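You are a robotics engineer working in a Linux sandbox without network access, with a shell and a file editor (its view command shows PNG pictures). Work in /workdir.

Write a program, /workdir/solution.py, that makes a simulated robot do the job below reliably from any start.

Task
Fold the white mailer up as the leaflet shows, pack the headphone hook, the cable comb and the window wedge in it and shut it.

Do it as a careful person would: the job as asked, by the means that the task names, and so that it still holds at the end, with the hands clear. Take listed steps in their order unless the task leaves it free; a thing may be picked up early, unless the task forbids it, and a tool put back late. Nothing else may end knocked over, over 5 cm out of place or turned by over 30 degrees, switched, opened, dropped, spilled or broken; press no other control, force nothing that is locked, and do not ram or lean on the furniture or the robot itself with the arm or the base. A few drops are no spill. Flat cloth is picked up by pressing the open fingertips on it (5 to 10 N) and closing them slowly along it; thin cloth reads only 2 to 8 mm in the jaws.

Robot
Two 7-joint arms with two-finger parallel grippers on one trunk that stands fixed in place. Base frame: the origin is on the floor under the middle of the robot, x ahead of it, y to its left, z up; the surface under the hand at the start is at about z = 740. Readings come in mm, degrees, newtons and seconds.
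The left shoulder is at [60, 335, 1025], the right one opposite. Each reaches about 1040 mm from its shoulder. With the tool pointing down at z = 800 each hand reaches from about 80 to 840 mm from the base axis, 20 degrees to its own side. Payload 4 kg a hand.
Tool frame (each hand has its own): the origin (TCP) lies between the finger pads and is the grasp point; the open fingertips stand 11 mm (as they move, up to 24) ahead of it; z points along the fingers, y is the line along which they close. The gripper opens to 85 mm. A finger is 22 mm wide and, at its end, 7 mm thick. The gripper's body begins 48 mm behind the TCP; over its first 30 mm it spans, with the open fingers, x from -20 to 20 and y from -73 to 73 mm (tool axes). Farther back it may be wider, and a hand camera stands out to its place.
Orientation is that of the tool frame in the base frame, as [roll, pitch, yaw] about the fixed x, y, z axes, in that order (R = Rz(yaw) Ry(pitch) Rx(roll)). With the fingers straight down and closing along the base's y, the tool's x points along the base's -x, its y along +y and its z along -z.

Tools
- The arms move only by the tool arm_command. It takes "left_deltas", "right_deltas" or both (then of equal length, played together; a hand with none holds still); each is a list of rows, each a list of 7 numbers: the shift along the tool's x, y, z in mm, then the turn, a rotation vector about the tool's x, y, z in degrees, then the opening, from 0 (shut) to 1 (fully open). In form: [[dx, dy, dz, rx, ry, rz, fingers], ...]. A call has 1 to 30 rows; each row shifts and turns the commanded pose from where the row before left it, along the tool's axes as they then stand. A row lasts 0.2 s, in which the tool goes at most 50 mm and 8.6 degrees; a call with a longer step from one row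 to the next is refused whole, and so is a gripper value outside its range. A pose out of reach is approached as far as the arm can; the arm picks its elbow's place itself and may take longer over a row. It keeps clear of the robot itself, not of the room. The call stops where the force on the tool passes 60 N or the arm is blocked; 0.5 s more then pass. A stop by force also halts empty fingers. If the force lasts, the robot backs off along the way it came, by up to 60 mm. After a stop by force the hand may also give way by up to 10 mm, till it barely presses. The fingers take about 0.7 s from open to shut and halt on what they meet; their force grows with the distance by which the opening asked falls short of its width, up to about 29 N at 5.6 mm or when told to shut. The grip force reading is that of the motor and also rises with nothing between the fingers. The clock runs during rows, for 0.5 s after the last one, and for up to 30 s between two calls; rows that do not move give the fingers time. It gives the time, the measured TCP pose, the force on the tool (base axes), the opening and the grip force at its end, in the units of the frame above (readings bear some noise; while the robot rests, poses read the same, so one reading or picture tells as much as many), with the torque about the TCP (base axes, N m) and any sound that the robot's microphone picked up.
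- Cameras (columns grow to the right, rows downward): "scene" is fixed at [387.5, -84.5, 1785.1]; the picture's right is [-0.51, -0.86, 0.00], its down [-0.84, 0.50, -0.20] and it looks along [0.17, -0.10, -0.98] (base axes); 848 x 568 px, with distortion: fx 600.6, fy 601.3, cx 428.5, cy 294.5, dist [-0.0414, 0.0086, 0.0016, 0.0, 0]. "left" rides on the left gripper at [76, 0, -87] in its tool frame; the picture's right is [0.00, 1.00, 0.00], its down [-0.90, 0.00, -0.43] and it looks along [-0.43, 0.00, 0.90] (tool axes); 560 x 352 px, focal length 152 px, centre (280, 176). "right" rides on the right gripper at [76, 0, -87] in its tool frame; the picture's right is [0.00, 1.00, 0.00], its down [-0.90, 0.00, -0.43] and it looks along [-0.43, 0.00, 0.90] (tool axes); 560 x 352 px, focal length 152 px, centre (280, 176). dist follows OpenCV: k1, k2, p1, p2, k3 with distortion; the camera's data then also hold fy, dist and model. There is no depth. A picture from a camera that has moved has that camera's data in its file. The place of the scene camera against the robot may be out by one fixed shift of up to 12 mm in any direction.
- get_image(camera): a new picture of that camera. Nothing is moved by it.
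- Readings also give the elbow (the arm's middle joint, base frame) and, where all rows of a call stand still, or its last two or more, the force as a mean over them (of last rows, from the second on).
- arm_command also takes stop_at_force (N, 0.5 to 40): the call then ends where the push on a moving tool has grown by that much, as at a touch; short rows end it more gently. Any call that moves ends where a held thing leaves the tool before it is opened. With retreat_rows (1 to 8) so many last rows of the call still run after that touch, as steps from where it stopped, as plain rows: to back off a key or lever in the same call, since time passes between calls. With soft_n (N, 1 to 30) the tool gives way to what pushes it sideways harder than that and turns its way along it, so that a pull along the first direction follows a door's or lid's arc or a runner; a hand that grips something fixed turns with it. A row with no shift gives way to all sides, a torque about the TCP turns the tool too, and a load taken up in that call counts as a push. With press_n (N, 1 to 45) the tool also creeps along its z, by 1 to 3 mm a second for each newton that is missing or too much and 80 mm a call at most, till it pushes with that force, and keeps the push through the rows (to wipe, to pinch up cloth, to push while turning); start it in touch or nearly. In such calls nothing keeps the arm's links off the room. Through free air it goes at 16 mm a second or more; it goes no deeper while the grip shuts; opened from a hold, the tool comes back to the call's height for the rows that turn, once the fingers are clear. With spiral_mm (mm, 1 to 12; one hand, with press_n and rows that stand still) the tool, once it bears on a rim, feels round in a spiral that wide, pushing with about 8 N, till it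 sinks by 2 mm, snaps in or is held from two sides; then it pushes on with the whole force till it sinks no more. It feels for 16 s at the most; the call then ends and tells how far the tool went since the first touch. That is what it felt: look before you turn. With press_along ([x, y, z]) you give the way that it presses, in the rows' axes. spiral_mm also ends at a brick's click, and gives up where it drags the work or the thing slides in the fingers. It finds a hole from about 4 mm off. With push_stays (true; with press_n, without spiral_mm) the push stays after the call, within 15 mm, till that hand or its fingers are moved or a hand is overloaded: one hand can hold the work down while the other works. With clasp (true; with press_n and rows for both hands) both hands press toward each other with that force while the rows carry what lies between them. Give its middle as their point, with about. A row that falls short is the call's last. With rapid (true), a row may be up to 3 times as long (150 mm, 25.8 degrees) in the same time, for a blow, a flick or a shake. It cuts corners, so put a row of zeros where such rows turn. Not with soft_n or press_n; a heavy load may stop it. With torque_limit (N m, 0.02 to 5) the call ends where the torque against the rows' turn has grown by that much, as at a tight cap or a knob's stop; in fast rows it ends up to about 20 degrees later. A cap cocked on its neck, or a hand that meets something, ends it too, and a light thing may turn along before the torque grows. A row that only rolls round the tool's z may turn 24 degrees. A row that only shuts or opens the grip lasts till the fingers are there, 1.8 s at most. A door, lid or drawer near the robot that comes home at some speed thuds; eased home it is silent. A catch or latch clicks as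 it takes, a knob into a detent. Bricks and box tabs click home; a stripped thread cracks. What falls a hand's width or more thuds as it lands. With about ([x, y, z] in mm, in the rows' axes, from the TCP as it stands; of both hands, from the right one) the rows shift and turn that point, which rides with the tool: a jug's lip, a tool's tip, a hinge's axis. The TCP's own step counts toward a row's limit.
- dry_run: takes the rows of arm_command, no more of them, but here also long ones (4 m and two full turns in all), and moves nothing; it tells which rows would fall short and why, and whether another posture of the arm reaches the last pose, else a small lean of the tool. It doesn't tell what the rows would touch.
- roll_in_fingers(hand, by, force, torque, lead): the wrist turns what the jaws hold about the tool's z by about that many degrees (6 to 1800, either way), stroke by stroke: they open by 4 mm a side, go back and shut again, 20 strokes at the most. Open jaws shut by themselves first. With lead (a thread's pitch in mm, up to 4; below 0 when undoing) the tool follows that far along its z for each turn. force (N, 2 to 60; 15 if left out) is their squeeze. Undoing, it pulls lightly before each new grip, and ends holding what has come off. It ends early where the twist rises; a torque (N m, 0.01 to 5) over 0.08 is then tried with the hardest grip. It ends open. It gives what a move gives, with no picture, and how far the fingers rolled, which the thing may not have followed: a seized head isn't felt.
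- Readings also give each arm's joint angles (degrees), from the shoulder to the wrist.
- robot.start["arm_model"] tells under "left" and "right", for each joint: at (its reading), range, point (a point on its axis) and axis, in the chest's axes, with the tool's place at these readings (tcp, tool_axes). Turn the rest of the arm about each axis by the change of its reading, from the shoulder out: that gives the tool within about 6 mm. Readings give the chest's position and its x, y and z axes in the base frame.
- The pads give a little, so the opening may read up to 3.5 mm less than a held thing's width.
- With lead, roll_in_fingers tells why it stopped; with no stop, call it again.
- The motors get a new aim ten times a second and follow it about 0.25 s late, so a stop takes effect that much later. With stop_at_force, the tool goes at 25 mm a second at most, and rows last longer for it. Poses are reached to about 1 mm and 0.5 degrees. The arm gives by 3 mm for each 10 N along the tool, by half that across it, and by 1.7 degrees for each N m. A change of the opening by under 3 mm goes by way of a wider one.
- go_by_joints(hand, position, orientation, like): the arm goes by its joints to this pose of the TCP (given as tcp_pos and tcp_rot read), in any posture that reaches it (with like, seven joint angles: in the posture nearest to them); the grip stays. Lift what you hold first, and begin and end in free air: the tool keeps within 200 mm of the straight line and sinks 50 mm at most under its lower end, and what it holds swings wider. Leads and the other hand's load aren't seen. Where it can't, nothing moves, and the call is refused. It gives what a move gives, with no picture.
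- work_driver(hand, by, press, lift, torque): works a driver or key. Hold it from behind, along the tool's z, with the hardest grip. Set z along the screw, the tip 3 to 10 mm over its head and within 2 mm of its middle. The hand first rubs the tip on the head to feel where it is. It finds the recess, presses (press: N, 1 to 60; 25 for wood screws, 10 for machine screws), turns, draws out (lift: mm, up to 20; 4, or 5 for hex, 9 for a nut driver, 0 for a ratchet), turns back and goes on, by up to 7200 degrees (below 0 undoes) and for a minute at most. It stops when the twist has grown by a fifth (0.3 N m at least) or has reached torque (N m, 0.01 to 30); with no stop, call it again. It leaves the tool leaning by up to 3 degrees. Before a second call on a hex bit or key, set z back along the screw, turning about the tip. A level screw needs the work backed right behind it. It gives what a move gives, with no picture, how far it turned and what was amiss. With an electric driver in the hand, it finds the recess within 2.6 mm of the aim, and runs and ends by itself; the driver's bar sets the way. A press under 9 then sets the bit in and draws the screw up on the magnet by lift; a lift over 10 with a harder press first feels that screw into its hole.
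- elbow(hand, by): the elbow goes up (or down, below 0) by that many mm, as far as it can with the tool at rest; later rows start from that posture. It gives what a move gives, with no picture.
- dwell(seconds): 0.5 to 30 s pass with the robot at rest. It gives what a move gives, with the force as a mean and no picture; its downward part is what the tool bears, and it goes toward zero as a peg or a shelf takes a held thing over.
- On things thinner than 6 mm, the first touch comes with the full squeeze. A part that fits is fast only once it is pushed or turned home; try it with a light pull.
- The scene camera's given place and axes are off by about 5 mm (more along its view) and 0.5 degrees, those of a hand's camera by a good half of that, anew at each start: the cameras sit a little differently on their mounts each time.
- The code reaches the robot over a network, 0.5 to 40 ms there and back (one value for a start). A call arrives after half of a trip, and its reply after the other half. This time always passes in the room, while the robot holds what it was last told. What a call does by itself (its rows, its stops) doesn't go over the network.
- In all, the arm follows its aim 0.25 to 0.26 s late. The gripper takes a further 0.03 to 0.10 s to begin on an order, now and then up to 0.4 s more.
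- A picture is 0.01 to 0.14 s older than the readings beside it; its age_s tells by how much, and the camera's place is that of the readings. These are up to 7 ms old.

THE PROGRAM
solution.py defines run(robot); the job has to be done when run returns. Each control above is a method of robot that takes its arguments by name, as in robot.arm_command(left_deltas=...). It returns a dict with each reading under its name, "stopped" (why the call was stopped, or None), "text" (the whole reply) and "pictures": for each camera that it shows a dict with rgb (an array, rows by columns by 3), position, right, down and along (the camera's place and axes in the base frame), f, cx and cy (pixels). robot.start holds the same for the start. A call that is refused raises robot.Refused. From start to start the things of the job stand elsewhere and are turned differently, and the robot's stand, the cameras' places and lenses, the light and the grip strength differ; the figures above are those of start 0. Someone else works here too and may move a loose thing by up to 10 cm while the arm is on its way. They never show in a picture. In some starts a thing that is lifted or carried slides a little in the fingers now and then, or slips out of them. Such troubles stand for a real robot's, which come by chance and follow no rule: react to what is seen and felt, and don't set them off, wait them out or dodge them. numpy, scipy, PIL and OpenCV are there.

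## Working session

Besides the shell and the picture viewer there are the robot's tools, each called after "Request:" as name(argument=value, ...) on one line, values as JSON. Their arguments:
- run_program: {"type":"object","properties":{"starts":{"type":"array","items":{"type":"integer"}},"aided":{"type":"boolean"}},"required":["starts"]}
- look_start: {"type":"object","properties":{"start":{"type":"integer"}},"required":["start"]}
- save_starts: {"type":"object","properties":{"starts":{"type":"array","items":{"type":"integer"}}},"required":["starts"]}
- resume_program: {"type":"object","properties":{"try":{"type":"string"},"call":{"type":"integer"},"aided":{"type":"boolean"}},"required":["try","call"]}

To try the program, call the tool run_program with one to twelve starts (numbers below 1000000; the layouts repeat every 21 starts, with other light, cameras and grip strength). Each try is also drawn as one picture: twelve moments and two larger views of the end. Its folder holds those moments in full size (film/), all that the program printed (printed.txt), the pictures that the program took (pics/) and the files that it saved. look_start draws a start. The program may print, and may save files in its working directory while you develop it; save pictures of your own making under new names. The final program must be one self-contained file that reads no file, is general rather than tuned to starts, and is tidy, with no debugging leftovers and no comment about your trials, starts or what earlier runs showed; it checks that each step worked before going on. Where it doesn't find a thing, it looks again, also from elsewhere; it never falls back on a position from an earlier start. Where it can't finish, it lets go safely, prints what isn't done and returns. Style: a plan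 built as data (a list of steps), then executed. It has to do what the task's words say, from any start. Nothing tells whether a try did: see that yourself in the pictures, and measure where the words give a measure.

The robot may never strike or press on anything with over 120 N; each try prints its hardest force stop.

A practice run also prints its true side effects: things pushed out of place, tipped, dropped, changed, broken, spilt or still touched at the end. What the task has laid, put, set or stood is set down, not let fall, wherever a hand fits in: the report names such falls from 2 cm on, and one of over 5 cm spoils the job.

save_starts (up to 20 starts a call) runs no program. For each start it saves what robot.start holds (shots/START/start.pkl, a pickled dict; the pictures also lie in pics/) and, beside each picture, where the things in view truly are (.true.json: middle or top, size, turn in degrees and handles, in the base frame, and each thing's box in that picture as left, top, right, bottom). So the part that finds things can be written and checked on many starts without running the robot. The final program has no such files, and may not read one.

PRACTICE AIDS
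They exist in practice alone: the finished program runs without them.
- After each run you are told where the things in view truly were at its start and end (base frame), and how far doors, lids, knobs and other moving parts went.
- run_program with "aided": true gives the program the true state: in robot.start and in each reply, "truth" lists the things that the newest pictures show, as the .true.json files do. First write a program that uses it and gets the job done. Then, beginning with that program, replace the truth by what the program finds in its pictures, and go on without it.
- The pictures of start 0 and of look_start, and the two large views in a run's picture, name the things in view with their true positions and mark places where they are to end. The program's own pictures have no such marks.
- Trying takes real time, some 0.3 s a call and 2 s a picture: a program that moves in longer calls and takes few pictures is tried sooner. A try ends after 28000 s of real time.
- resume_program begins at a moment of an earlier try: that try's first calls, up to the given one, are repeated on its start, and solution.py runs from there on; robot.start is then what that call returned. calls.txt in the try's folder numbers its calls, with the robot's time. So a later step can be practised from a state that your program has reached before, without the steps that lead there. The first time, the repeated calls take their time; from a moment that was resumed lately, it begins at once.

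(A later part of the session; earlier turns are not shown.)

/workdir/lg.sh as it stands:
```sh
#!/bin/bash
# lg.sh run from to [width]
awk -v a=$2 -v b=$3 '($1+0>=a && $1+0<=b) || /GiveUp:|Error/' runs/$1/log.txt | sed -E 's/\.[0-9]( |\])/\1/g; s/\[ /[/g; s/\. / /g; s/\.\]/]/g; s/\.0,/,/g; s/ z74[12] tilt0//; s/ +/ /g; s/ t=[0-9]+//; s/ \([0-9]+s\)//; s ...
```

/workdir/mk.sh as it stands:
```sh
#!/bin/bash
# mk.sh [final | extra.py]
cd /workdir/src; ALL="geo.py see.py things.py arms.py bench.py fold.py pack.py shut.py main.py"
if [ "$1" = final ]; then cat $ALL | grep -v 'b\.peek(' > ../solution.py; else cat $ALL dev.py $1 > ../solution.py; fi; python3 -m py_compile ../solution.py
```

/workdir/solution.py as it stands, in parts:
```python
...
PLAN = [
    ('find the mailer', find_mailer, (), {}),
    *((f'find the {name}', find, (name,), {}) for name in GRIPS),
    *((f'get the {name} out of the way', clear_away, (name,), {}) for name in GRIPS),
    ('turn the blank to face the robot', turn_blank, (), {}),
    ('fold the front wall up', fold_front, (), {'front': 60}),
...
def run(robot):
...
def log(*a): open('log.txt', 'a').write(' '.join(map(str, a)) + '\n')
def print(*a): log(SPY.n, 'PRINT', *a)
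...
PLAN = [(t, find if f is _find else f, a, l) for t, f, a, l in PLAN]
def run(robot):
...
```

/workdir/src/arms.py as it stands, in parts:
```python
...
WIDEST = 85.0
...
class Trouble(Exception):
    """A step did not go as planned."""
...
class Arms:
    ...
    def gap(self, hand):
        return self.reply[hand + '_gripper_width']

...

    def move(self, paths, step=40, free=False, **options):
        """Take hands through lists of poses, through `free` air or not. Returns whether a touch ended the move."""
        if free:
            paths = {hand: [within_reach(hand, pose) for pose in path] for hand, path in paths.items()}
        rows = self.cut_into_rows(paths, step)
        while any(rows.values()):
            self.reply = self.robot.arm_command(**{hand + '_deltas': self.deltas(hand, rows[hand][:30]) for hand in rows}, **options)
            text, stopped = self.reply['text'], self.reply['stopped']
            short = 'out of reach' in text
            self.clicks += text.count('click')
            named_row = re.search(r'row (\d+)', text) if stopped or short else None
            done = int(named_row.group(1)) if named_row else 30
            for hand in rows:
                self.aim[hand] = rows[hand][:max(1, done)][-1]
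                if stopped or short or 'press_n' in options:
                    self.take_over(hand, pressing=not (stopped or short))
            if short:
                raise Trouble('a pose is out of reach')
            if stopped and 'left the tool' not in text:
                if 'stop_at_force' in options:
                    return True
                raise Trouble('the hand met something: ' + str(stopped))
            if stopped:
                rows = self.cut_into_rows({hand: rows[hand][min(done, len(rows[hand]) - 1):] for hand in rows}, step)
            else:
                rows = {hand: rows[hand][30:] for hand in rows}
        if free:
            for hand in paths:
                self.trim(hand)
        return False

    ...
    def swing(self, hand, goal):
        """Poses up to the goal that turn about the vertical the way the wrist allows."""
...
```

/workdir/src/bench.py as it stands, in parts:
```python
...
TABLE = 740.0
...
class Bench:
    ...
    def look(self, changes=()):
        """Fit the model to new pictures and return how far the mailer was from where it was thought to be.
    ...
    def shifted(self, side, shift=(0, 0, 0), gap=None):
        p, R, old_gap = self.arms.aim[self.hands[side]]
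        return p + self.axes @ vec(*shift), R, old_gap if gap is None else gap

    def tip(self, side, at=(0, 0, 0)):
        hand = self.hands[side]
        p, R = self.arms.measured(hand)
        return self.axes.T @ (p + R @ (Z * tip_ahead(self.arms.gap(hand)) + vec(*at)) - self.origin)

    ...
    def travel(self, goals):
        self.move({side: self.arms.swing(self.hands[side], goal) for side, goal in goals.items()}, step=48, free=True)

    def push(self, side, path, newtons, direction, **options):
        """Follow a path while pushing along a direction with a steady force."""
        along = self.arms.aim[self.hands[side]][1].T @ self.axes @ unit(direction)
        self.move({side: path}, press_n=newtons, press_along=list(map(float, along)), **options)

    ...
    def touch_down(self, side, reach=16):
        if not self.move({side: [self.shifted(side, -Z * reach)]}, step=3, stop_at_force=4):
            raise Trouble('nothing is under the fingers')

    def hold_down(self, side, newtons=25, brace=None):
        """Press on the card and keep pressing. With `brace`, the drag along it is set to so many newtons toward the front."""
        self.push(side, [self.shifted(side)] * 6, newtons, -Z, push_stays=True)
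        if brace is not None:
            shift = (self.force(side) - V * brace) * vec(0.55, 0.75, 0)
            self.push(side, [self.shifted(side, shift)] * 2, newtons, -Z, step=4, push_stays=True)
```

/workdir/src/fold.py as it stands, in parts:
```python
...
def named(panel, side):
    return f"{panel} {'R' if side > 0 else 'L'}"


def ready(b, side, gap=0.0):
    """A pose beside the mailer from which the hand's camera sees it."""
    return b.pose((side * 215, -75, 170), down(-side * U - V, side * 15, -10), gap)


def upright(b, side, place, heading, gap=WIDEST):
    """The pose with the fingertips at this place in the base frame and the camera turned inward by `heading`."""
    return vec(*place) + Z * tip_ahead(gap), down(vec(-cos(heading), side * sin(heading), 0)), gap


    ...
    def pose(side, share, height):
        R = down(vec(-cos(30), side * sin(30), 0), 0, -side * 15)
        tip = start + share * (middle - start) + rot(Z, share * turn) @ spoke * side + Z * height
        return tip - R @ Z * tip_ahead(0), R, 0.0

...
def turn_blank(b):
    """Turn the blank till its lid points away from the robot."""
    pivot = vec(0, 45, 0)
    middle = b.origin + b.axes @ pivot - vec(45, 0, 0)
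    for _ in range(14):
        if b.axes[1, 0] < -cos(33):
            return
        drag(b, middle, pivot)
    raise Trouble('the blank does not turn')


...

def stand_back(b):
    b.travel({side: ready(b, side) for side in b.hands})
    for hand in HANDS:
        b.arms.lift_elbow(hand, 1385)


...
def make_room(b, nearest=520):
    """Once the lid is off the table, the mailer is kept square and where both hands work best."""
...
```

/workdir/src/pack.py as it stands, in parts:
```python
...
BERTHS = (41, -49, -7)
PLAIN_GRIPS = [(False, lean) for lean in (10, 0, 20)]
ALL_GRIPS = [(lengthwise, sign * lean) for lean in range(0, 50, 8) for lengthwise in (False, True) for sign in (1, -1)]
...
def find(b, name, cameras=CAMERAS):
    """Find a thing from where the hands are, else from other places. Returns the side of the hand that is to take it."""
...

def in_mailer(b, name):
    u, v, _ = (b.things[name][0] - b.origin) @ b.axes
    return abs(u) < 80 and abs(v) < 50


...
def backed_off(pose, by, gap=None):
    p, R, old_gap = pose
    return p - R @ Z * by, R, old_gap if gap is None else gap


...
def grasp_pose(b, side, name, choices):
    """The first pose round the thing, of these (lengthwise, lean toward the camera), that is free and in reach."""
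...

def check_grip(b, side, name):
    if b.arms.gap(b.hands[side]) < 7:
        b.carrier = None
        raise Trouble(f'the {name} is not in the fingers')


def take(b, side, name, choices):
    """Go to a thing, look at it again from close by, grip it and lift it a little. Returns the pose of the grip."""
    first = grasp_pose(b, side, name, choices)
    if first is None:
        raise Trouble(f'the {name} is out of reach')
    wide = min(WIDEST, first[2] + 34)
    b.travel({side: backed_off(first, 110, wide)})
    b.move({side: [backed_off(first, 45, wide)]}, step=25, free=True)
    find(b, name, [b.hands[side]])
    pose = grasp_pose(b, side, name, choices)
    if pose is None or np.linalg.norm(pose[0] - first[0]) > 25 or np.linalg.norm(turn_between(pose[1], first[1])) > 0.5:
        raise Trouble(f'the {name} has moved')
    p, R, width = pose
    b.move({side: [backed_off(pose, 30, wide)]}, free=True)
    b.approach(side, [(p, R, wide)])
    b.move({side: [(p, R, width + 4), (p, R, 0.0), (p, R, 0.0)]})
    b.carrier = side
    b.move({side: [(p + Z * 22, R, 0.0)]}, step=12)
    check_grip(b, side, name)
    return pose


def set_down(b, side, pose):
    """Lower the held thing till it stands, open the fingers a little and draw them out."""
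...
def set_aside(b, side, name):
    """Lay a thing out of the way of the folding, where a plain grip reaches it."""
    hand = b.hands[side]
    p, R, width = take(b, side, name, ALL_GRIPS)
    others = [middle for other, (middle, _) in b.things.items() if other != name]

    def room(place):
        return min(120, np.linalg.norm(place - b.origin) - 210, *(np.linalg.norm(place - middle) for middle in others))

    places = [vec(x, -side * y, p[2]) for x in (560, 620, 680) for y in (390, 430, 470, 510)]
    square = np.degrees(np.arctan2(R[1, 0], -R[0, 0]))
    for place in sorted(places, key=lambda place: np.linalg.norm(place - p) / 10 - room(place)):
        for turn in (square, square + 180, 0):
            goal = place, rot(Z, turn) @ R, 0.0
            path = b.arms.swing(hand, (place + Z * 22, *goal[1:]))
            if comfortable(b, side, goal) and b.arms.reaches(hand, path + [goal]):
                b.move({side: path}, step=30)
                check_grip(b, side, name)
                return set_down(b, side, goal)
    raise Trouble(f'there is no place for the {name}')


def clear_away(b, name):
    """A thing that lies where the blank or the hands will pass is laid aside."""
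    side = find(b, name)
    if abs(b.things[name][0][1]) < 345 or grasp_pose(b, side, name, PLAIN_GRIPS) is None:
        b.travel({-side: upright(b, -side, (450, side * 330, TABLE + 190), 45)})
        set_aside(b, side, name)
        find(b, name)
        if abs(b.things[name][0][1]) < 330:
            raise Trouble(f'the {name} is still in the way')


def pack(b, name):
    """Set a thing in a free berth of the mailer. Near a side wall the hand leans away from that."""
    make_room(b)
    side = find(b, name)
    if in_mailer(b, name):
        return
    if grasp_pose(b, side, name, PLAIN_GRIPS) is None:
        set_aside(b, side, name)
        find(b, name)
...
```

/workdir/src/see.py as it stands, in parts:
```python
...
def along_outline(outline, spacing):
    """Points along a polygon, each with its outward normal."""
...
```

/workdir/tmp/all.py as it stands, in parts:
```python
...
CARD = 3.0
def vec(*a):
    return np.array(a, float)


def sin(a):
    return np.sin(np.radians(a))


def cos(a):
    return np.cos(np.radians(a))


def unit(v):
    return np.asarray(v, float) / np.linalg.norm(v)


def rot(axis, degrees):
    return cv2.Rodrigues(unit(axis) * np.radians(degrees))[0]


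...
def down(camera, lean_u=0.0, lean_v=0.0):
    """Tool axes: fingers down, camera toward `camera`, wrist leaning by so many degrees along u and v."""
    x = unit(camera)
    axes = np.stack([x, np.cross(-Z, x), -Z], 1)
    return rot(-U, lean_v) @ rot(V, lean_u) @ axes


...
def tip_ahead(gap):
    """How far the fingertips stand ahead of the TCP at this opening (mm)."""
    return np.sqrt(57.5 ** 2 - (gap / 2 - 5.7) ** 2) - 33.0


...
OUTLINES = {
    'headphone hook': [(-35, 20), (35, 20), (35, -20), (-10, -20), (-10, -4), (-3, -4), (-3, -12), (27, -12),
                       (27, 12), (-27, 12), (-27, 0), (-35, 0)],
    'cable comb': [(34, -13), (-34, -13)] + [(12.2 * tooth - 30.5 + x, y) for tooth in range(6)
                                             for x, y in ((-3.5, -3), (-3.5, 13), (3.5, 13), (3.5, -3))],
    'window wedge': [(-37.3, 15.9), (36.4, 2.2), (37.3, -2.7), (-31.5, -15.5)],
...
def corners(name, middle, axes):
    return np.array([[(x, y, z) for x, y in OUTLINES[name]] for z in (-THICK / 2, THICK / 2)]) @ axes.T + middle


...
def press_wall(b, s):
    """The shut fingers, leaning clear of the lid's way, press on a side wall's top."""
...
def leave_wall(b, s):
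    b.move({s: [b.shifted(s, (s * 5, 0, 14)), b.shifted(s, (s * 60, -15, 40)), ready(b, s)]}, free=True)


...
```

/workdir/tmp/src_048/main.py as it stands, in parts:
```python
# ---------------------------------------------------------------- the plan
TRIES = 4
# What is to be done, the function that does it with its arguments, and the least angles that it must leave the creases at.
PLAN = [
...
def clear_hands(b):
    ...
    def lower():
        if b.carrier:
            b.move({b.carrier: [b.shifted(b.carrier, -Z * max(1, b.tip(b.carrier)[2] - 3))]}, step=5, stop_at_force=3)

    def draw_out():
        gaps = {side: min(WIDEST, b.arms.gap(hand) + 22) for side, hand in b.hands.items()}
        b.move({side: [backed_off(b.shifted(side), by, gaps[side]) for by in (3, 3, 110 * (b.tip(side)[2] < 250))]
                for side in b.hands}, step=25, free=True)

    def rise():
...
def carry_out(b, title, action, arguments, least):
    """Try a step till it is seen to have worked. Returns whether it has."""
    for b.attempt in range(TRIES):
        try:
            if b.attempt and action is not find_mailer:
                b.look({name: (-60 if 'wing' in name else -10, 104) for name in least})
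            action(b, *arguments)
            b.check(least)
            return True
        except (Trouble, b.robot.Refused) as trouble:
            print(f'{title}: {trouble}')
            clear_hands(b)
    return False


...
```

```bash
cd /workdir/src; python3 - <<'E'
def sub(f,a,b):
    s=open(f).read(); assert s.count(a)==1,(f,a,s.count(a)); open(f,'w').write(s.replace(a,b))
sub('fold.py','''def stand_back(b):
    b.travel({side: ready(b, side) for side in b.hands})
''','''def parked(b, side):
    return upright(b, side, (450, -side * 330, TABLE + 190), 45)


def faces_robot(b, within):
    return b.axes[1, 0] < -cos(within)


def stand_back(b):
    b.travel({side: (ready if faces_robot(b, 45) else parked)(b, side) for side in b.hands})
''')
sub('fold.py','if b.axes[1, 0] < -cos(33):','if faces_robot(b, 33):')
sub('pack.py','b.travel({-side: upright(b, -side, (450, side * 330, TABLE + 190), 45)})','b.travel({-side: parked(b, -side)})')
sub('fold.py','''    stand_back(b)
    b.look({'front': (60, 84), **{named(ear, s): 89 for ear, _ in ears}})
''','''    b.travel({s: b.pose((s * 200, -50, 80), down(V - s * U / 2)), -s: ready(b, -s)})
    b.look({'front': (60, 84), **{named(ear, s): 89 for ear, _ in ears}})
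    stand_back(b)
''')
sub('main.py','''        gaps = {side: min(WIDEST, b.arms.gap(hand) + 22) for side, hand in b.hands.items()}
        b.move({side: [backed_off(b.shifted(side), by, gaps[side]) for by in (3, 3, 110 * (b.tip(side)[2] < 250))]
                for side in b.hands}, step=25, free=True)
''','''        b.move({side: [backed_off(b.shifted(side), 3, min(WIDEST, b.arms.gap(hand) + 30))] * 4 for side, hand in b.hands.items()})
        b.move({side: [backed_off(b.shifted(side), 90 * (b.tip(side)[2] < 250))] for side in b.hands}, step=20, free=True)
''')
s=open('pack.py').read(); i=s.index('def pack(b, name):')
s=s[:i]+'''def draw_along(b, side, name, shift):
    """Press on a thing that lies too near a wall and draw it away from that, by this shift."""
    middle, axes = b.things[name]
    points = np.array([(x - 4 * a, y - 4 * c, 0) for x, y, a, c in along_outline(np.array(OUTLINES[name], float), 8)])
    points, way = points @ axes.T @ b.axes, unit(shift)
    u, v, _ = (middle - b.origin) @ b.axes + max(points, key=lambda point: point @ way - abs(np.cross(point, way)[2]))
    leaning = down(-V, 26 * way[0], min(26 * way[1], -v / 3, 0))
    b.travel({side: b.pose((side * 165, -25, 115), leaning)})
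    b.move({side: [b.pose((u, v, 115), leaning), b.pose((u, v, 75), leaning)]}, free=True)
    b.touch_down(side, 66)
    b.push(side, [b.shifted(side)] * 4 + [b.shifted(side, shift)], 6, -Z, step=5)
    b.move({side: [b.shifted(side, Z * 10), b.shifted(side, Z * 95)]}, free=True)


def keep_off_walls(b, name):
    """Inside the mailer a thing must leave room for the wings and the tuck flap."""
    for _ in range(3):
        points = (corners(name, *b.things[name]).reshape(-1, 3) - b.origin) @ b.axes
        beyond = (points - np.clip(points, (-70, -47, -99), (70, 99, 99))) * vec(1, 1, 0)
        beyond = beyond.max(0) + beyond.min(0)
        if not beyond.any():
            return
        side = 1 if points[:, 0].mean() > 0 else -1
        press_wall(b, -side)
        draw_along(b, side, name, -beyond - 9 * np.sign(beyond))
        leave_wall(b, -side)
        stand_back(b)
        b.look()
        find(b, name)


def put_in(b, side, name):
    """Set a thing in a free berth of the mailer. Near a side wall the hand leans away from that."""
    p, R, width = take(b, side, name, PLAIN_GRIPS)
    taken = [(b.things[other][0] - b.origin) @ b.axes @ U for other in b.things if in_mailer(b, other)]
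    u = max(BERTHS, key=lambda berth: min([34, *(abs(berth - other) for other in taken)]))
    lean, tilt = np.degrees(np.arccos(-R[2, 2])), -22 * np.sign(u) * (abs(u) > 20)
    along = (p + R @ Z * tip_ahead(width) - b.things[name][0]) @ unit(R[:, 0] * vec(1, 1, 0))
    goal = b.pose((u, lean / 3 - 4 - along, CARD + 3.5 + 11 * sin(lean) + (width / 2 + 2) * sin(abs(tilt))),
                  rot(V, tilt) @ down(-V, 0, -lean), width)

    def over(*shift):
        return goal[0] + b.axes @ vec(*shift), goal[1], 0.0

    b.travel({side: (over(side * 230 - u, -25, 24)[0], b.axes @ down(-V, 0, -lean), 0.0)})
    check_grip(b, side, name)
    b.move({side: [over(side * 165 - u, -25, 85), over(0, -25, 85), over(0, -4, 55), over(0, 0, 22)]}, step=30)
    check_grip(b, side, name)
    set_down(b, side, goal)


def pack(b, name):
    """Put a thing in the mailer. If no plain grip reaches it, it is first drawn clear of the mailer or laid elsewhere."""
    make_room(b)
    side = find(b, name)
    if not in_mailer(b, name):
        place = (b.things[name][0] - b.origin) @ b.axes
        if grasp_pose(b, side, name, PLAIN_GRIPS) is None and np.linalg.norm(place) < 220:
            draw_along(b, side, name, vec(side * 235, -25, place[2]) - place)
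            stand_back(b)
            find(b, name)
        if grasp_pose(b, side, name, PLAIN_GRIPS) is None:
            set_aside(b, side, name)
            find(b, name)
        put_in(b, side, name)
        stand_back(b)
        b.look()
        find(b, name)
    if not in_mailer(b, name):
        raise Trouble(f'the {name} is not in the mailer')
    keep_off_walls(b, name)
'''
open('pack.py','w').write(s)
E
grep -n "STEP" ../runs/049_start23/log.txt | sed -n 12,18p; cat ../last.sh; ls ../tmp/*.py | head -40
```

```text
143:196 STEP fold the left ears in
163:219 STEP raise the left wall
182:244 STEP raise the right wall and roll it in
230:306 STEP roll the left wall in
258:341 STEP pack the headphone hook
275:366 STEP pack the cable comb
292:391 STEP pack the window wedge
#!/bin/bash
# last.sh [grep-pattern] [width]: logs of the newest batch
n=$(ls /workdir/runs | tail -1 | cut -c1-3)
for d in /workdir/runs/${n}_*; do echo "== $d"; grep -E "${1:-.}" $d/log.txt | sed -E 's/(fe|be|o|t|i)[LR]=(8[6-9]|9[0-3]) //g' | cut -c1-${2:-190}; done
../tmp/all.py
../tmp/fit.py
../tmp/items.py
../tmp/lay.py
../tmp/rect.py
../tmp/sheet.py
../tmp/show.py
../tmp/t_cal.py
../tmp/t_col.py
../tmp/t_col2.py
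../tmp/t_init.py
../tmp/t_it.py
../tmp/t_late.py
../tmp/t_trk.py
../tmp/zoom.py
```

```bash
cd /workdir/src; python3 - <<'E'
def sub(f,a,b):
    s=open(f).read(); assert s.count(a)==1,(f,a,s.count(a)); open(f,'w').write(s.replace(a,b))
sub('pack.py','''        if grasp_pose(b, side, name, PLAIN_GRIPS) is None and np.linalg.norm(place) < 220:
            draw_along(b, side, name, vec(side * 235, -25, place[2]) - place)
''','''        away = place - np.clip(place, (-79, -49, -99), (79, 49, 99))
        if grasp_pose(b, side, name, PLAIN_GRIPS) is None and np.linalg.norm(away) < 115:
            draw_along(b, side, name, unit(away) * 150 - away)
''')
E
cat > ../res.py <<'E'
"""res.py RUN call [extra.py]: build solution.py to resume at that STEP"""
import sys,pickle,re,subprocess
r,n=sys.argv[1],int(sys.argv[2]); st,m,th=pickle.load(open(f'/workdir/runs/{r}/step{n:03d}.pkl','rb'))
title=[l.split(' STEP ')[1].strip() for l in open(f'/workdir/runs/{r}/log.txt') if l.startswith(f'{n} STEP')][-1]
open('/workdir/tmp/extra.py','w').write(f"\nRESUME=({n},[s[0] for s in PLAN].index({title!r}),{st.tolist()},{ {k:v.tolist() for k,v in m.items()} },{ {k:[a.tolist() for a in v] for k,v in th.items()} })\n"+(open(sys.argv[3]).read() if len(sys.argv)>3 else ''))
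subprocess.run(['/workdir/mk.sh','/workdir/tmp/extra.py']); print(title)
E
cat > ../tmp/x1.py <<'E'
_put_in,_set_down,_once=put_in,set_down,set()
BERTHS=(57,-49,-7)
def put_in(b,side,name):
    global set_down
    if name in _once or 'hook' in name: return _put_in(b,side,name)
    _once.add(name)
    if 'comb' in name:
        p,R,w=take(b,side,name,PLAIN_GRIPS); goal=b.pose((side*128,-15,16),rot(V,side*35)@rot(Z,20)@down(-V,0,-10),w)
        b.travel({side:(goal[0]+b.axes@vec(side*90,0,20),goal[1],0.)}); b.move({side:[(goal[0]+Z*20,goal[1],0.)]}); _set_down(b,side,goal); return
    def sd(b,side,goal):
        g=(goal[0]+b.axes@vec(0,-13,0),goal[1],0.); b.move({side:[(g[0]+Z*22,g[1],0.)]}); _set_down(b,side,g)
    set_down=sd
    try: _put_in(b,side,name)
    finally: set_down=_set_down
E
cd ..; python3 res.py 049_start23 341 tmp/x1.py
```

```text
pack the headphone hook
```

Request:
resume_program(try="049_start23", call=341, aided=true)

```text
start 23: the program ran to its end; ended at 840 s after 363 calls; force stops 0; side effects: none; picture: runs/050_start23/film.png
truly, at the start (base frame, mm): white mailer middle [507.0, -36.0, 741.0], turned -88.0 degrees; headphone hook middle [770.0, -282.0, 748.0], turned 11.0 degrees; white mailer inside top [511.0, -36.0, 743.0], turned -88.0 degrees; cable comb middle [653.0, 182.0, 748.0], turned 59.0 degrees; window wedge middle [686.0, -258.0, 748.0], turned -109.0 degrees; white mailer left wall top middle [501.0, 124.0, 741.0], turned to 0.0 degrees (shut 90.0, open 0.0); white mailer left inner wall middle [500.0, 158.0, 741.0], turned to 0.0 degrees (shut 90.0, open 0.0); white mailer left outer wall middle [502.0, 89.0, 741.0], turned to -0.0 degrees (shut 90.0, open 0.0); white mailer left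 back ear middle [589.0, 82.0, 741.0], turned to 0.0 degrees (shut 90.0, open 0.0); white mailer left front ear middle [416.0, 76.0, 741.0], turned to -0.0 degrees (shut 90.0, open 0.0); white mailer right inner wall middle [513.0, -230.0, 741.0], turned to 0.0 degrees (shut 90.0, open 0.0); white mailer left lid wing middle [678.0, 75.0, 741.0], turned to 0.0 degrees (shut 90.0, open 0.0); white mailer right wall top middle [512.0, -196.0, 741.0], turned to 0.0 degrees (shut 90.0, open 0.0); white mailer back wall middle [595.0, -33.0, 741.0], turned to -0.0 degrees (shut 90.0, open 0.0); white mailer front wall middle [419.0, -39.0, 741.0], turned to 0.0 degrees (shut 90.0, open 0.0); white mailer right outer wall middle [511.0, -161.0, 741.0], turned to -0.0 degrees (shut 90.0, open 0.0)
truly, at the end (base frame, mm): white mailer middle [573.0, 2.0, 741.0], turned -86.0 degrees; white mailer left wall top middle [567.0, 92.0, 804.0], turned to 93.0 degrees (shut 90.0, open 0.0); white mailer right wall top middle [579.0, -88.0, 805.0], turned to 88.6 degrees (shut 90.0, open 0.0); white mailer left outer wall middle [567.0, 95.0, 773.0], turned to 89.6 degrees (shut 90.0, open 0.0); white mailer right outer wall middle [580.0, -91.0, 773.0], turned to 89.6 degrees (shut 90.0, open 0.0); white mailer left inner wall middle [567.0, 88.0, 773.0], turned to 86.4 degrees (shut 90.0, open 0.0); white mailer right inner wall middle [579.0, -84.0, 774.0], turned to 90.7 degrees (shut 90.0, open 0.0); white mailer right lid wing middle [580.0, -78.0, 779.0], turned to 94.4 degrees (shut 90.0, open 0.0); white mailer lid middle [573.0, 2.0, 802.0], turned to 91.2 degrees (shut 90.0, open 0.0); white mailer front wall middle [515.0, -2.0, 773.0], turned to 86.2 degrees (shut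 90.0, open 0.0); white mailer tuck flap middle [519.0, -2.0, 772.0], turned to 88.3 degrees (shut 90.0, open 0.0); white mailer back wall middle [629.0, 6.0, 773.0], turned to 91.2 degrees (shut 90.0, open 0.0)
truly, parts that move: white mailer left wall top turns from 90 (shut) to 0 (open) degrees: 0 at the start, -1.2 to 98.3 on the way, 93 at the end; white mailer left inner wall turns from 90 (shut) to 0 (open) degrees: 0 at the start, 0 to 109.1 on the way, 86.4 at the end; white mailer left outer wall turns from 90 (shut) to 0 (open) degrees: -0 at the start, -0 to 90.4 on the way, 89.6 at the end; white mailer left back ear turns from 90 (shut) to 0 (open) degrees: 0 at the start, -36.4 to 157.7 on the way, 89.5 at the end; white mailer left front ear turns from 90 (shut) to 0 (open) degrees: -0 at the start, -6 to 162.3 on the way, 89.5 at the end; white mailer right inner wall turns from 90 (shut) to 0 (open) degrees: 0 at the start, 0 to 121.5 on the way, 90.7 at the end; white mailer left lid wing turns from 90 (shut) to 0 (open) degrees: 0 at the start, 0 to 166.5 on the way, 95.4 at the end; white mailer right wall top turns from 90 (shut) to 0 (open) degrees: 0 at the start, 0 to 92.1 on the way, 88.6 at the end
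```

```bash
cd /workdir; ./lg.sh 050_start23 341 640 150 | grep -E "draw_along|FIND|PRINT|STEP|DONE|DRY" | head -70
```

```text
341 STEP pack the headphone hook
344 FIND headphone hook [751 -350 748 ] 4 up1 true [752, -350, 748] 3 0
350 FIND headphone hook [750 -350 748 ] 2 up1 true [752, -350, 748] 3 0
367 FIND headphone hook [586 -70 748 ] 0 up1 true [585, -70, 751] -1 0
375 draw_along |+ [164 -25 115] e[-67 53 -55] F[-0 0 0] g0
376 draw_along |+ [42 1 78] e[-122 26 -36] F[0 0 1] g0
377 draw_along |+ [41 0 19] e[-1 -0 -56] F[0 -1 0] g0 stopped in row 21 
378 draw_along |+ [23 1 13] e[-17 0 -5] F[0 -0 -0] g0
379 draw_along |+ [24 1 108] e[0 0 95] F[0 0 0] g0
387 FIND headphone hook [583 -65 748 ] 0 up1 true [582, -65, 751] 0 0
395 draw_along |+ [166 -26 114] e[-66 52 -56] F[-0 -0 -0] g0
396 draw_along |+ [44 -1 74] e[-121 24 -40] F[1 -0 -0] g0
397 draw_along |+ [43 -0 20] e[0 -0 -54] F[0 -0 0] g0 stopped in row 20 
398 draw_along |+ [25 0 14] e[-18 0 -5] F[-0 -0 -0] g0
399 draw_along |+ [25 0 110] e[0 -0 95] F[-0 0 -0] g0
407 FIND headphone hook [581 -36 760 ] 0 up0 true [582, -36, 763] 0 90
407 STEP pack the cable comb
410 FIND cable comb [678 388 748 ] 180 up-1 true [679, 389, 748] 0 0
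416 FIND cable comb [677 388 748 ] 180 up-1 true [679, 389, 748] 0 0
433 FIND cable comb [565 125 748 ] 21 up1 true [565, 126, 748] 20 0
433 PRINT pack the cable comb: the cable comb is not in the mailer
443 FIND cable comb [566 126 748 ] 21 up1 true [565, 126, 748] 20 0
444 draw_along |- [-165 -24 115] e[45 54 -56] F[0 0 -0] g0
445 draw_along |- [-142 -15 76] e[22 9 -38] F[0 -0 0] g0
446 draw_along |- [-140 -14 17] e[0 1 -57] F[0 -1 -0] g0 stopped in row 22 
447 draw_along |- [-235 -14 1] e[-95 0 -16 ] F[3 -0 7] g0
448 draw_along |- [-238 -13 92] e[0 0 94 ] F[-0 0 -0] g0
452 FIND cable comb [566 129 748 ] -160 up-1 true [566, 130, 748] 20 0
456 FIND cable comb [566 130 748 ] 18 up1 true [566, 130, 748] 20 0
469 FIND cable comb [557 391 748 ] -89 up1 true [557, 390, 748] -88 0
473 FIND cable comb [556 390 748 ] -87 up1 true [557, 390, 748] -88 0
480 PRINT pack the cable comb: the cable comb is not in the fingers
490 FIND cable comb [557 343 748 ] -115 up1 true [556, 341, 748] -114 0
496 FIND cable comb [556 341 748 ] -114 up1 true [556, 341, 748] -114 0
513 FIND cable comb [584 48 748] 1 up-1 true [582, 46, 751] 179 0
513 STEP pack the window wedge
516 FIND window wedge [628 -390 748 ] -0 up1 true [629, -384, 748] 10 0
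522 FIND window wedge [629 -390 748 ] -1 up1 true [629, -384, 748] 10 0
528 PRINT pack the window wedge: the window wedge is not in the fingers
538 FIND window wedge [550 -243 748 ] -8 up1 true [551, -237, 748] 2 0
544 FIND window wedge [550 -243 748 ] -9 up1 true [551, -237, 748] 2 0
552 PRINT pack the window wedge: the window wedge is not in the fingers
562 FIND window wedge [563 -136 748 ] -45 up1 true [568, -133, 748] -35 0
563 draw_along |+ [163 -25 115] e[-48 52 -56 ] F[0 0 -0] g0
564 draw_along |+ [140 -14 74] e[-24 10 -40] F[0 0 0 ] g0
565 draw_along |+ [141 -16 17] e[-0 -1 -57] F[0 0 1 ] g0 stopped in row 22 
566 draw_along |+ [234 -15 1] e[93 0 -16 ] F[-3 -1 4] g0
567 draw_along |+ [237 -15 94 ] e[1 -0 94] F[-0 -0 -0] g0
571 FIND window wedge [570 -167 748 ] -48 up1 true [575, -163, 748] -37 0
575 FIND window wedge [570 -167 748 ] -48 up1 true [575, -163, 748] -37 0
583 PRINT pack the window wedge: the window wedge is not in the fingers
593 FIND window wedge [568 -226 748 ] -13 up1 true [570, -219, 748] -2 0
599 FIND window wedge [568 -225 748 ] -12 up1 true [570, -219, 748] -2 0
616 FIND window wedge [585 4 748 ] -1 up1 true [583, 10, 751] 9 0
616 STEP fold the tuck flap
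637 STEP fold the right wing
```

```bash
cd /workdir; ./lg.sh 050_start23 473 480 200;  ./lg.sh 050_start23 522 528 200; ./lg.sh 050_start23 544 552 200; ./lg.sh 050_start23 575 583 200; ./lg.sh 050_start23 599 609 200; cat runs/050_start23/printed.txt | head -5; ls runs/050_start23 | grep -v pkl
```

```text
473 FIND cable comb [556 390 748 ] -87 up1 true [557, 390, 748] -88 0
475 take |- [-388 -29 39] e[-2 -1 -15 ] F[0 -0 0] g61
476 take |- [-394 -27 9] e[-5 1 -30] F[0 0 -0] g61
477 take |- [-395 -27 4] e[-0 0 -0] F[0 -0 -0] g26
478 take |- [-395 -27 27] e[-1 0 22 ] F[-0 -0 0] g26
479 put_in |- [-278 -24 32] e[113 -0 4] F[1 0 0 ] g0 stopped in row 10 (left hand): the held thing left the tool; the commanded pose is now the measured one
480 put_in |- [-221 -25 34] e[55 -1 2] F[-0 -0 0] g0
480 PRINT pack the cable comb: the cable comb is not in the fingers
522 FIND window wedge [629 -390 748 ] -1 up1 true [629, -384, 748] 10 0
524 take |+ [385 33 40] e[-0 3 -14] F[-0 -0 0] g60
525 take |+ [386 37 10] e[0 5 -29] F[0 -0 0] g60
526 take |+ [386 39 6 ] e[0 0 0] F[0 -0 -0] g26
527 take |+ [385 38 27] e[0 0 21] F[-0 -0 -0] g26
528 put_in |+ [230 -34 34] e[-154 -73 7] F[-0 -0 0] g0
528 PRINT pack the window wedge: the window wedge is not in the fingers
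544 FIND window wedge [550 -243 748 ] -9 up1 true [551, -237, 748] 2 0
546 take |+ [236 -48 40] e[-0 1 -14] F[0 0 0 ] g60
547 take |+ [237 -42 10] e[0 5 -29] F[0 0 0] g60
548 take |+ [237 -41 6] e[-0 0 0] F[0 -0 1] g27
549 take |+ [237 -42 28] e[0 -0 22] F[0 -0 0] g27
550 put_in |+ [230 -35 32] e[-6 6 4] F[0 0 0] g27
551 put_in |+ [81 -36 92] e[-148 -0 60] F[-0 -0 0] g0 stopped in row 8 (right hand): the held thing left the tool; the commanded pose is now the measured one
552 put_in |+ [-3 -9 28] e[-85 26 -63] F[-0 -0 -0] g0
552 PRINT pack the window wedge: the window wedge is not in the fingers
575 FIND window wedge [570 -167 748 ] -48 up1 true [575, -163, 748] -37 0
577 take |+ [172 -21 39] e[-4 4 -13] F[0 0 0] g85
578 take |+ [164 -12 12] e[-8 8 -27] F[0 -0 0] g85
579 take |+ [163 -11 8] e[0 -0 0] F[-0 -0 -0] g73
580 take |+ [162 -12 30] e[-0 -1 22] F[0 -0 -0] g73
582 set_aside |+ [264 -19 20] e[100 -3 0] F[1 -0 0] g0 stopped in row 10 (right hand): the held thing left the tool; the commanded pose is now the measured one
583 set_aside |+ [385 -31 23] e[117 -2 0] F[0 0 -0] g0
583 PRINT pack the window wedge: the window wedge is not in the fingers
599 FIND window wedge [568 -225 748 ] -12 up1 true [570, -219, 748] -2 0
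601 take |+ [217 -28 40] e[-0 2 -14] F[-0 -0 -1 ] g61
602 take |+ [218 -23 10] e[1 5 -29] F[0 -0 -1] g61
603 take |+ [219 -22 5] e[-0 0 0] F[-0 -0 0] g26
604 take |+ [220 -22 27] e[0 1 22] F[-0 -0 -1] g26
605 put_in |+ [231 -34 32] e[12 -11 4] F[-0 -1 0] g26
606 put_in |+ [-8 -10 30] e[-239 24 -2 ] F[-0 0 0] g26
607 set_down |+ [-7 -10 8] e[-0 0 -22] F[0 -1 0] g26 stopped in row 7 (
608 set_down |+ [-7 -10 10] e[0 0 1] F[0 -0 0] g37
609 set_down |+ [-7 -32 117 ] e[0 -21 106] F[0 0 0 ] g37
calls.txt
film
film.png
log.txt
pics
printed.txt
solution.py
```

```bash
cd /workdir/src; python3 - <<'E'
def sub(f,a,b):
    s=open(f).read(); assert s.count(a)==1,(f,a,s.count(a)); open(f,'w').write(s.replace(a,b))
s=open('pack.py').read(); i=s.index('def draw_along('); j=s.index('def keep_off_walls')
s=s[:i]+'''def draw_along(b, side, name, shift):
    """Press on the middle of a thing that lies too near a wall and draw it away from that, by this shift."""
    (u, v, _), way = place_of(b, name), unit(shift)
    u, v = u - 4 * way[0], max(v, -32) if in_mailer(b, name) else v - 10 * way[1]
    leaning = down(-V, 26 * way[0], min(26 * way[1], -v / 3, 0))
    b.travel({side: b.pose((side * 165, -25, 115), leaning)})
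    b.move({side: [b.pose((u, v, 115), leaning), b.pose((u, v, 75), leaning)]}, free=True)
    b.touch_down(side, 76)
    b.hold_down(side, 9)
    b.push(side, [b.shifted(side, shift)], 9, -Z, step=5)
    b.move({side: [b.shifted(side, Z * 6 - 2 * way), backed_off(b.shifted(side), 30), b.shifted(side, Z * 100 + 12 * way)]}, free=True)


'''+s[j:]
open('pack.py','w').write(s)
sub('pack.py','''def in_mailer(b, name):
    u, v, _ = (b.things[name][0] - b.origin) @ b.axes
''','''def place_of(b, name):
    return (b.things[name][0] - b.origin) @ b.axes


def in_mailer(b, name):
    u, v, _ = place_of(b, name)
''')
sub('pack.py','[(b.things[other][0] - b.origin) @ b.axes @ U for','[place_of(b, other)[0] for')
sub('pack.py','''        place = (b.things[name][0] - b.origin) @ b.axes
        away = place - np.clip(place, (-79, -49, -99), (79, 49, 99))
        if grasp_pose(b, side, name, PLAIN_GRIPS) is None and np.linalg.norm(away) < 115:
''','''        away = place_of(b, name) - np.clip(place_of(b, name), (-79, -49, -99), (79, 49, 99))
        if np.linalg.norm(away) < 115 and grasp_pose(b, side, name, ALL_GRIPS) is None:
''')
sub('pack.py','''def check_grip(b, side, name):
    if b.arms.gap(b.hands[side]) < 7:
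        b.carrier = None
        raise Trouble(f'the {name} is not in the fingers')
''','''def holding(b, side):
    return b.arms.gap(b.hands[side]) > 7


def carry(b, side, name, path, step):
    b.move({side: path}, step=step, laden=True)
    if not holding(b, side):
        raise Trouble(f'the {name} is not in the fingers')
''')
sub('pack.py','''    b.move({side: [(p + Z * 22, R, 0.0)]}, step=12)
    check_grip(b, side, name)
''','''    carry(b, side, name, [(p + Z * 22, R, 0.0)], 12)
''')
sub('pack.py','''                b.move({side: path}, step=30)
                check_grip(b, side, name)
''','''                carry(b, side, name, path, 30)
''')
sub('pack.py','''    b.travel({side: (over(side * 230 - u, -25, 24)[0], b.axes @ down(-V, 0, -lean), 0.0)})
    check_grip(b, side, name)
    b.move({side: [over(side * 165 - u, -25, 85), over(0, -25, 85), over(0, -4, 55), over(0, 0, 22)]}, step=30)
    check_grip(b, side, name)
''','''    carry(b, side, name, b.arms.swing(b.hands[side], (over(side * 230 - u, -25, 24)[0], b.axes @ down(-V, 0, -lean), 0.0)), 40)
    carry(b, side, name, [over(side * 165 - u, -25, 85), over(0, -25, 85), over(0, -4, 55), over(0, 0, 22)], 30)
''')
sub('arms.py','''    def move(self, paths, step=40, free=False, **options):
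        """Take hands through lists of poses, through `free` air or not. Returns whether a touch ended the move."""
''','''    def move(self, paths, step=40, free=False, laden=False, **options):
        """Take hands through lists of poses, through `free` air or not. Returns whether a touch ended the move.
        Unless a hand is `laden`, card may spring from between its fingers and the move goes on."""
''')
sub('arms.py','''            if stopped and 'left the tool' not in text:
                if 'stop_at_force' in options:
                    return True
                raise Trouble('the hand met something: ' + str(stopped))
''','''            if stopped and (laden or 'left the tool' not in text):
                if 'stop_at_force' in options:
                    return True
                raise Trouble(f'the move has stopped: {stopped}')
''')
sub('main.py','        if b.carrier:\n','        if b.carrier and holding(b, b.carrier):\n')
sub('main.py','TRIES = 4\n','TRIES, TRIES_WITH_THINGS = 4, 10\n')
sub('main.py','range(TRIES):','range(TRIES_WITH_THINGS if action in (clear_away, pack) else TRIES):')
E
grep -n "attempt" *.py | grep -v "^t\|^dev\|^fake"; cd ..; sed -i 's/rot(Z,20)@down/rot(Z,4)@down/; s/side\*128,-15,16/side*116,-15,16/' tmp/x1.py;  python3 res.py 049_start23 341 tmp/x1.py
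```

```text
bench.py:13:        self.hands, self.things, self.attempt, self.carrier = {1: 'right', -1: 'left'}, {}, 0, None
fold.py:35:    if b.attempt:
fold.py:36:        b.travel({s: upright(b, s, (420 + 50 * b.attempt, -s * (560 - 100 * b.attempt), TABLE + 260), 60) for s in b.hands})
fold.py:209:    axes, holder, tilt = down(-U, 62, -5), down(-V, -25, -12), 17 + 2 * b.attempt
fold.py:211:    slide(b, np.clip(530, b.origin[0] - 70, b.origin[0] - (0 if b.attempt else 10) - 40 * abs(b.axes[0, 0])))
fold.py:383:        b.move({-s: [carried(b, -s, rot(-s * V, 9 * f), (-s * 42, 0, 0), Z * f * (38 + 4 * b.attempt)) for f in (0.33, 0.67, 1)],
main.py:51:    for b.attempt in range(TRIES_WITH_THINGS if action in (clear_away, pack) else TRIES):
main.py:53:            if b.attempt and action is not find_mailer:
pack the headphone hook
```

Request:
resume_program(try="049_start23", call=341, aided=true)

```text
start 23: the program ran to its end; ended at 741 s after 271 calls; force stops 0; side effects: none; picture: runs/051_start23/film.png
truly, at the start (base frame, mm): white mailer middle [507.0, -36.0, 741.0], turned -88.0 degrees; headphone hook middle [770.0, -282.0, 748.0], turned 11.0 degrees; white mailer inside top [511.0, -36.0, 743.0], turned -88.0 degrees; cable comb middle [653.0, 182.0, 748.0], turned 59.0 degrees; window wedge middle [686.0, -258.0, 748.0], turned -109.0 degrees; white mailer left wall top middle [501.0, 124.0, 741.0], turned to 0.0 degrees (shut 90.0, open 0.0); white mailer left inner wall middle [500.0, 158.0, 741.0], turned to 0.0 degrees (shut 90.0, open 0.0); white mailer left outer wall middle [502.0, 89.0, 741.0], turned to -0.0 degrees (shut 90.0, open 0.0); white mailer left back ear middle [589.0, 82.0, 741.0], turned to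 0.0 degrees (shut 90.0, open 0.0); white mailer left front ear middle [416.0, 76.0, 741.0], turned to -0.0 degrees (shut 90.0, open 0.0); white mailer right inner wall middle [513.0, -230.0, 741.0], turned to 0.0 degrees (shut 90.0, open 0.0); white mailer left lid wing middle [678.0, 75.0, 741.0], turned to 0.0 degrees (shut 90.0, open 0.0); white mailer right wall top middle [512.0, -196.0, 741.0], turned to 0.0 degrees (shut 90.0, open 0.0); white mailer back wall middle [595.0, -33.0, 741.0], turned to -0.0 degrees (shut 90.0, open 0.0); white mailer front wall middle [419.0, -39.0, 741.0], turned to 0.0 degrees (shut 90.0, open 0.0); white mailer right outer wall middle [511.0, -161.0, 741.0], turned to -0.0 degrees (shut 90.0, open 0.0)
truly, at the end (base frame, mm): white mailer middle [572.0, -15.0, 741.0], turned -88.0 degrees; white mailer right wall top middle [574.0, -105.0, 805.0], turned to 88.6 degrees (shut 90.0, open 0.0); white mailer left wall top middle [569.0, 75.0, 804.0], turned to 92.6 degrees (shut 90.0, open 0.0); white mailer right outer wall middle [574.0, -108.0, 773.0], turned to 89.5 degrees (shut 90.0, open 0.0); white mailer left outer wall middle [569.0, 79.0, 773.0], turned to 89.6 degrees (shut 90.0, open 0.0); white mailer right inner wall middle [574.0, -101.0, 774.0], turned to 90.7 degrees (shut 90.0, open 0.0); white mailer right lid wing middle [579.0, -95.0, 779.0], turned to 94.3 degrees (shut 90.0, open 0.0); white mailer left inner wall middle [569.0, 72.0, 773.0], turned to 86.8 degrees (shut 90.0, open 0.0); white mailer lid middle [577.0, -15.0, 802.0], turned to 95.4 degrees (shut 90.0, open 0.0); white mailer front wall middle [515.0, -16.0, 773.0], turned to 88.8 degrees (shut 90.0, open 0.0); white mailer tuck flap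 middle [520.0, -16.0, 772.0], turned to 83.7 degrees (shut 90.0, open 0.0); white mailer back wall middle [630.0, -13.0, 773.0], turned to 87.0 degrees (shut 90.0, open 0.0)
truly, parts that move: white mailer left wall top turns from 90 (shut) to 0 (open) degrees: 0 at the start, 0 to 93.4 on the way, 92.6 at the end; white mailer left inner wall turns from 90 (shut) to 0 (open) degrees: 0 at the start, 0 to 86.8 on the way, 86.8 at the end; white mailer left outer wall turns from 90 (shut) to 0 (open) degrees: -0 at the start, -0 to 90.4 on the way, 89.6 at the end; white mailer left back ear turns from 90 (shut) to 0 (open) degrees: 0 at the start, 0 to 91 on the way, 89.5 at the end; white mailer left front ear turns from 90 (shut) to 0 (open) degrees: -0 at the start, -0 to 89.5 on the way, 89.5 at the end; white mailer right inner wall turns from 90 (shut) to 0 (open) degrees: 0 at the start, 0 to 90.8 on the way, 90.7 at the end; white mailer left lid wing turns from 90 (shut) to 0 (open) degrees: 0 at the start, 0 to 170.4 on the way, 97.4 at the end; white mailer right wall top turns from 90 (shut) to 0 (open) degrees: 0 at the start, 0 to 89.7 on the way, 88.6 at the end
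```

```bash
cd /workdir; ./lg.sh 051_start23 341 740 150 | grep -E "draw_along|FIND|PRINT|STEP|DONE|DRY" | cut -c1-110 | head -70
```

```text
341 STEP pack the headphone hook
344 FIND headphone hook [751 -350 748 ] 4 up1 true [752, -350, 748] 3 0
349 FIND headphone hook [750 -349 748 ] 2 up1 true [752, -350, 748] 3 0
366 FIND headphone hook [587 -69 748 ] -0 up1 true [586, -69, 751] -1 0
374 draw_along |+ [165 -25 114] e[-66 52 -56] F[-0 0 0] g0
375 draw_along |+ [60 1 73] e[-104 26 -41] F[0 0 0] g0
376 draw_along |+ [60 2 18] e[-0 0 -56] F[-0 -0 0] g0 stopped in row 22 
377 draw_along |+ [60 3 17] e[-0 0 -1 ] F[-0 -1 8] g0
378 draw_along |+ [46 4 17] e[-12 0 3] F[3 0 8] g0
379 draw_along |+ [32 4 110] e[-11 -0 96] F[-0 0 -1] g0
387 FIND headphone hook [586 -51 748 ] -0 up1 true [585, -51, 751] 0 0
387 STEP pack the cable comb
390 FIND cable comb [678 389 748 ] -179 up-1 true [679, 389, 748] 0 0
395 FIND cable comb [677 388 748 ] 180 up1 true [679, 389, 748] 0 0
412 FIND cable comb [572 106 748 ] 2 up1 true [572, 108, 748] 3 0
412 PRINT pack the cable comb: the cable comb is not in the mailer
422 FIND cable comb [572 106 748 ] 2 up1 true [572, 108, 748] 3 0
427 FIND cable comb [571 107 748 ] 2 up1 true [572, 108, 748] 3 0
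437 PRINT pack the cable comb: a pose is out of reach
439 PRINT clearing the hands: a pose is out of reach
440 PRINT clearing the hands: a pose is out of reach
447 FIND cable comb [551 393 748 ] -90 up1 true [550, 390, 748] -90 0
452 FIND cable comb [548 389 748 ] -90 up-1 true [550, 390, 748] -90 0
469 FIND cable comb [585 42 748 ] 1 up-1 true [584, 41, 751] -179 0
469 STEP pack the window wedge
472 FIND window wedge [628 -390 748 ] -0 up1 true [629, -384, 748] 10 0
477 FIND window wedge [629 -390 748 ] -1 up1 true [629, -384, 748] 10 0
503 FIND window wedge [572 1 748 ] 4 up1 true [570, 6, 751] 12 0
511 draw_along |- [-165 -24 115] e[55 54 -52] F[0 0 0] g0
512 draw_along |- [-9 -11 75] e[155 13 -39] F[0 -0 -0] g0
513 draw_along |- [-9 -10 18] e[-0 0 -56] F[-0 0 0] g0 stopped in row 22 
514 draw_along |- [-9 -10 18] e[0 0 -0] F[-1 -1 8] g0
515 draw_along |- [-7 0 18] e[0 10 2] F[0 -3 8] g0
516 draw_along |- [-11 12 112 ] e[-3 9 95] F[-0 0 0] g0
524 FIND window wedge [580 -4 748 ] 2 up1 true [578, 2, 751] 12 0
524 STEP fold the tuck flap
545 STEP fold the right wing
563 STEP fold the left wing
581 STEP shut the lid
612 DONE
```

```bash
cd /workdir; ./lg.sh 051_start23 427 441 330; ./lg.sh 051_start23 581 612 170 | sed -E 's/ (t|i|o)[RL]=[0-9/]+//g' | grep -v press_wall
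```

```text
427 FIND cable comb [571 107 748 ] 2 up1 true [572, 108, 748] 3 0
429 take |- [-139 -15 36] e[9 -1 -13 ] F[0 -0 0] g85
430 take |- [-119 -11 13] e[19 2 -24 ] F[0 0 0] g85
431 take |- [-115 -11 9] e[-0 1 -0] F[0 -0 -0] g68
432 carry |- [-116 -12 32] e[-0 0 22 ] F[0 -0 0] g68
434 carry |- [-398 -33 34 ] e[-271 -9 1] F[0 -0 -1] g68
435 set_down |- [-398 -34 9] e[0 0 -23] F[-0 -0 0] g68 stopped in row 7 (
436 set_down |- [-398 -31 12] e[0 0 0] F[-0 0 0] g79
437 set_down |- [-397 -17 49] e[1 14 36] F[0 0 0] g79 left hand out of reach, approached as far as the arm can: row 2 (row 2: joint 6, 7 at its end (1 is at the shoulder); short by 12 mm and 0 degrees)
437 PRINT pack the cable comb: a pose is out of reach
438 draw_out |+ [213 -77 172] e[-0 -0 2 ] F[0 -0 0] g30 |- [-396 -14 53 ] e[0 1 2] F[0 -0 0 ] g85
439 draw_out |+ [218 -81 190] e[4 -3 17] F[-0 -0 -0] g30 |- [-396 -16 59] e[0 -1 6] F[0 -0 -0] g85 left hand out of reach, approached as far as the arm can: row 1 (row 1: joint 6, 7 at its end (1 is at the shoulder); short by 8 mm and 0 degrees)
439 PRINT clearing the hands: a pose is out of reach
440 rise |+ [218 -81 190] e[0 0 0] F[-0 -0 0] g30 |- [-395 -17 81] e[1 -1 22] F[-0 -1 0] g85 left hand out of reach, approached as far as the arm can: row 1 (row 1: joint 6, 7 at its end (1 is at the shoulder); short by 13 mm and 0 degrees)
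440 PRINT clearing the hands: a pose is out of reach
441 stand_back |+ [215 -75 170] e[-2 5 -20] F[0 -0 -0] g0 |- [-213 -75 169] e[175 -68 101] F[1 0 -0] g0
581 LOOK fold_wing B=88? T=59 wL=98 | [576 -14 -88] q0.38 err[-0 0 -0]
581 STEP shut the lid
589 shut_lid |- [-86 30 226 ] e[134 108 44] F[0 0 0] g84
590 shut_lid |- [-26 33 147] e[61 2 -78] F[-0 0 0] g84
591 shut_lid |- [-29 -58 126] e[-1 -89 -19] F[-0 0 0] g84
592 shut_lid |- [-27 -44 125] e[0 15 8] F[-0 0 1] g54
594 PEEK lid half down F=90 B=91 L=47 T=61 wL=98 wR=94 | err[5 -1 -2]
595 shut_lid |- [-27 -22 102] e[0 11 -22] F[-1 -5 2] g43
597 PEEK tuck in F=90 L=52 T=116 wL=97 wR=94 | err[4 -1 -2]
598 shut_lid |- [-27 -26 80] e[0 -11 -24] F[0 -2 2] g43
600 PEEK entered F=90 L=70 T=116 wL=97 wR=94 | err[4 -0 -1]
601 leave_wall |+ [214 -76 165 ] e[115 -71 110] F[-0 0 0] g0
602 shut_lid |- [-27 -42 87] e[-0 -3 7] F[-0 1 2] g63
603 shut_lid |- [-27 -47 60] e[0 -1 -25] F[-0 -0 2] g62
604 shut_lid |+ [213 -76 165] e[-0 -0 0] F[-0 -0 -0] g0 |- [-27 -47 60] e[0 1 -1] F[-1 -0 2] g62
606 PEEK down F=89 B=87 L=95 T=84 wL=97 wR=94 | err[5 0 -0]
607 shut_lid |- [-213 -72 169] e[-191 -26 112 ] F[0 -1 -0] g0
608 shut_lid |+ [174 50 34] e[-27 131 -137] F[-0 0 0] g0 |- [-174 51 34] e[27 130 -143] F[0 -0 0 ] g0
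611 LOOK shut_lid F=94/89 B=86 L=94 T=90/84 wL=98 | [572 -14 -88] q0.27 err[0 0 -0]
612 stand_back |+ [214 -74 170] e[26 -132 143] F[0 0 1 ] g0 |- [-215 -77 170] e[-29 -137 143] F[0 0 0] g0
612 DONE
```

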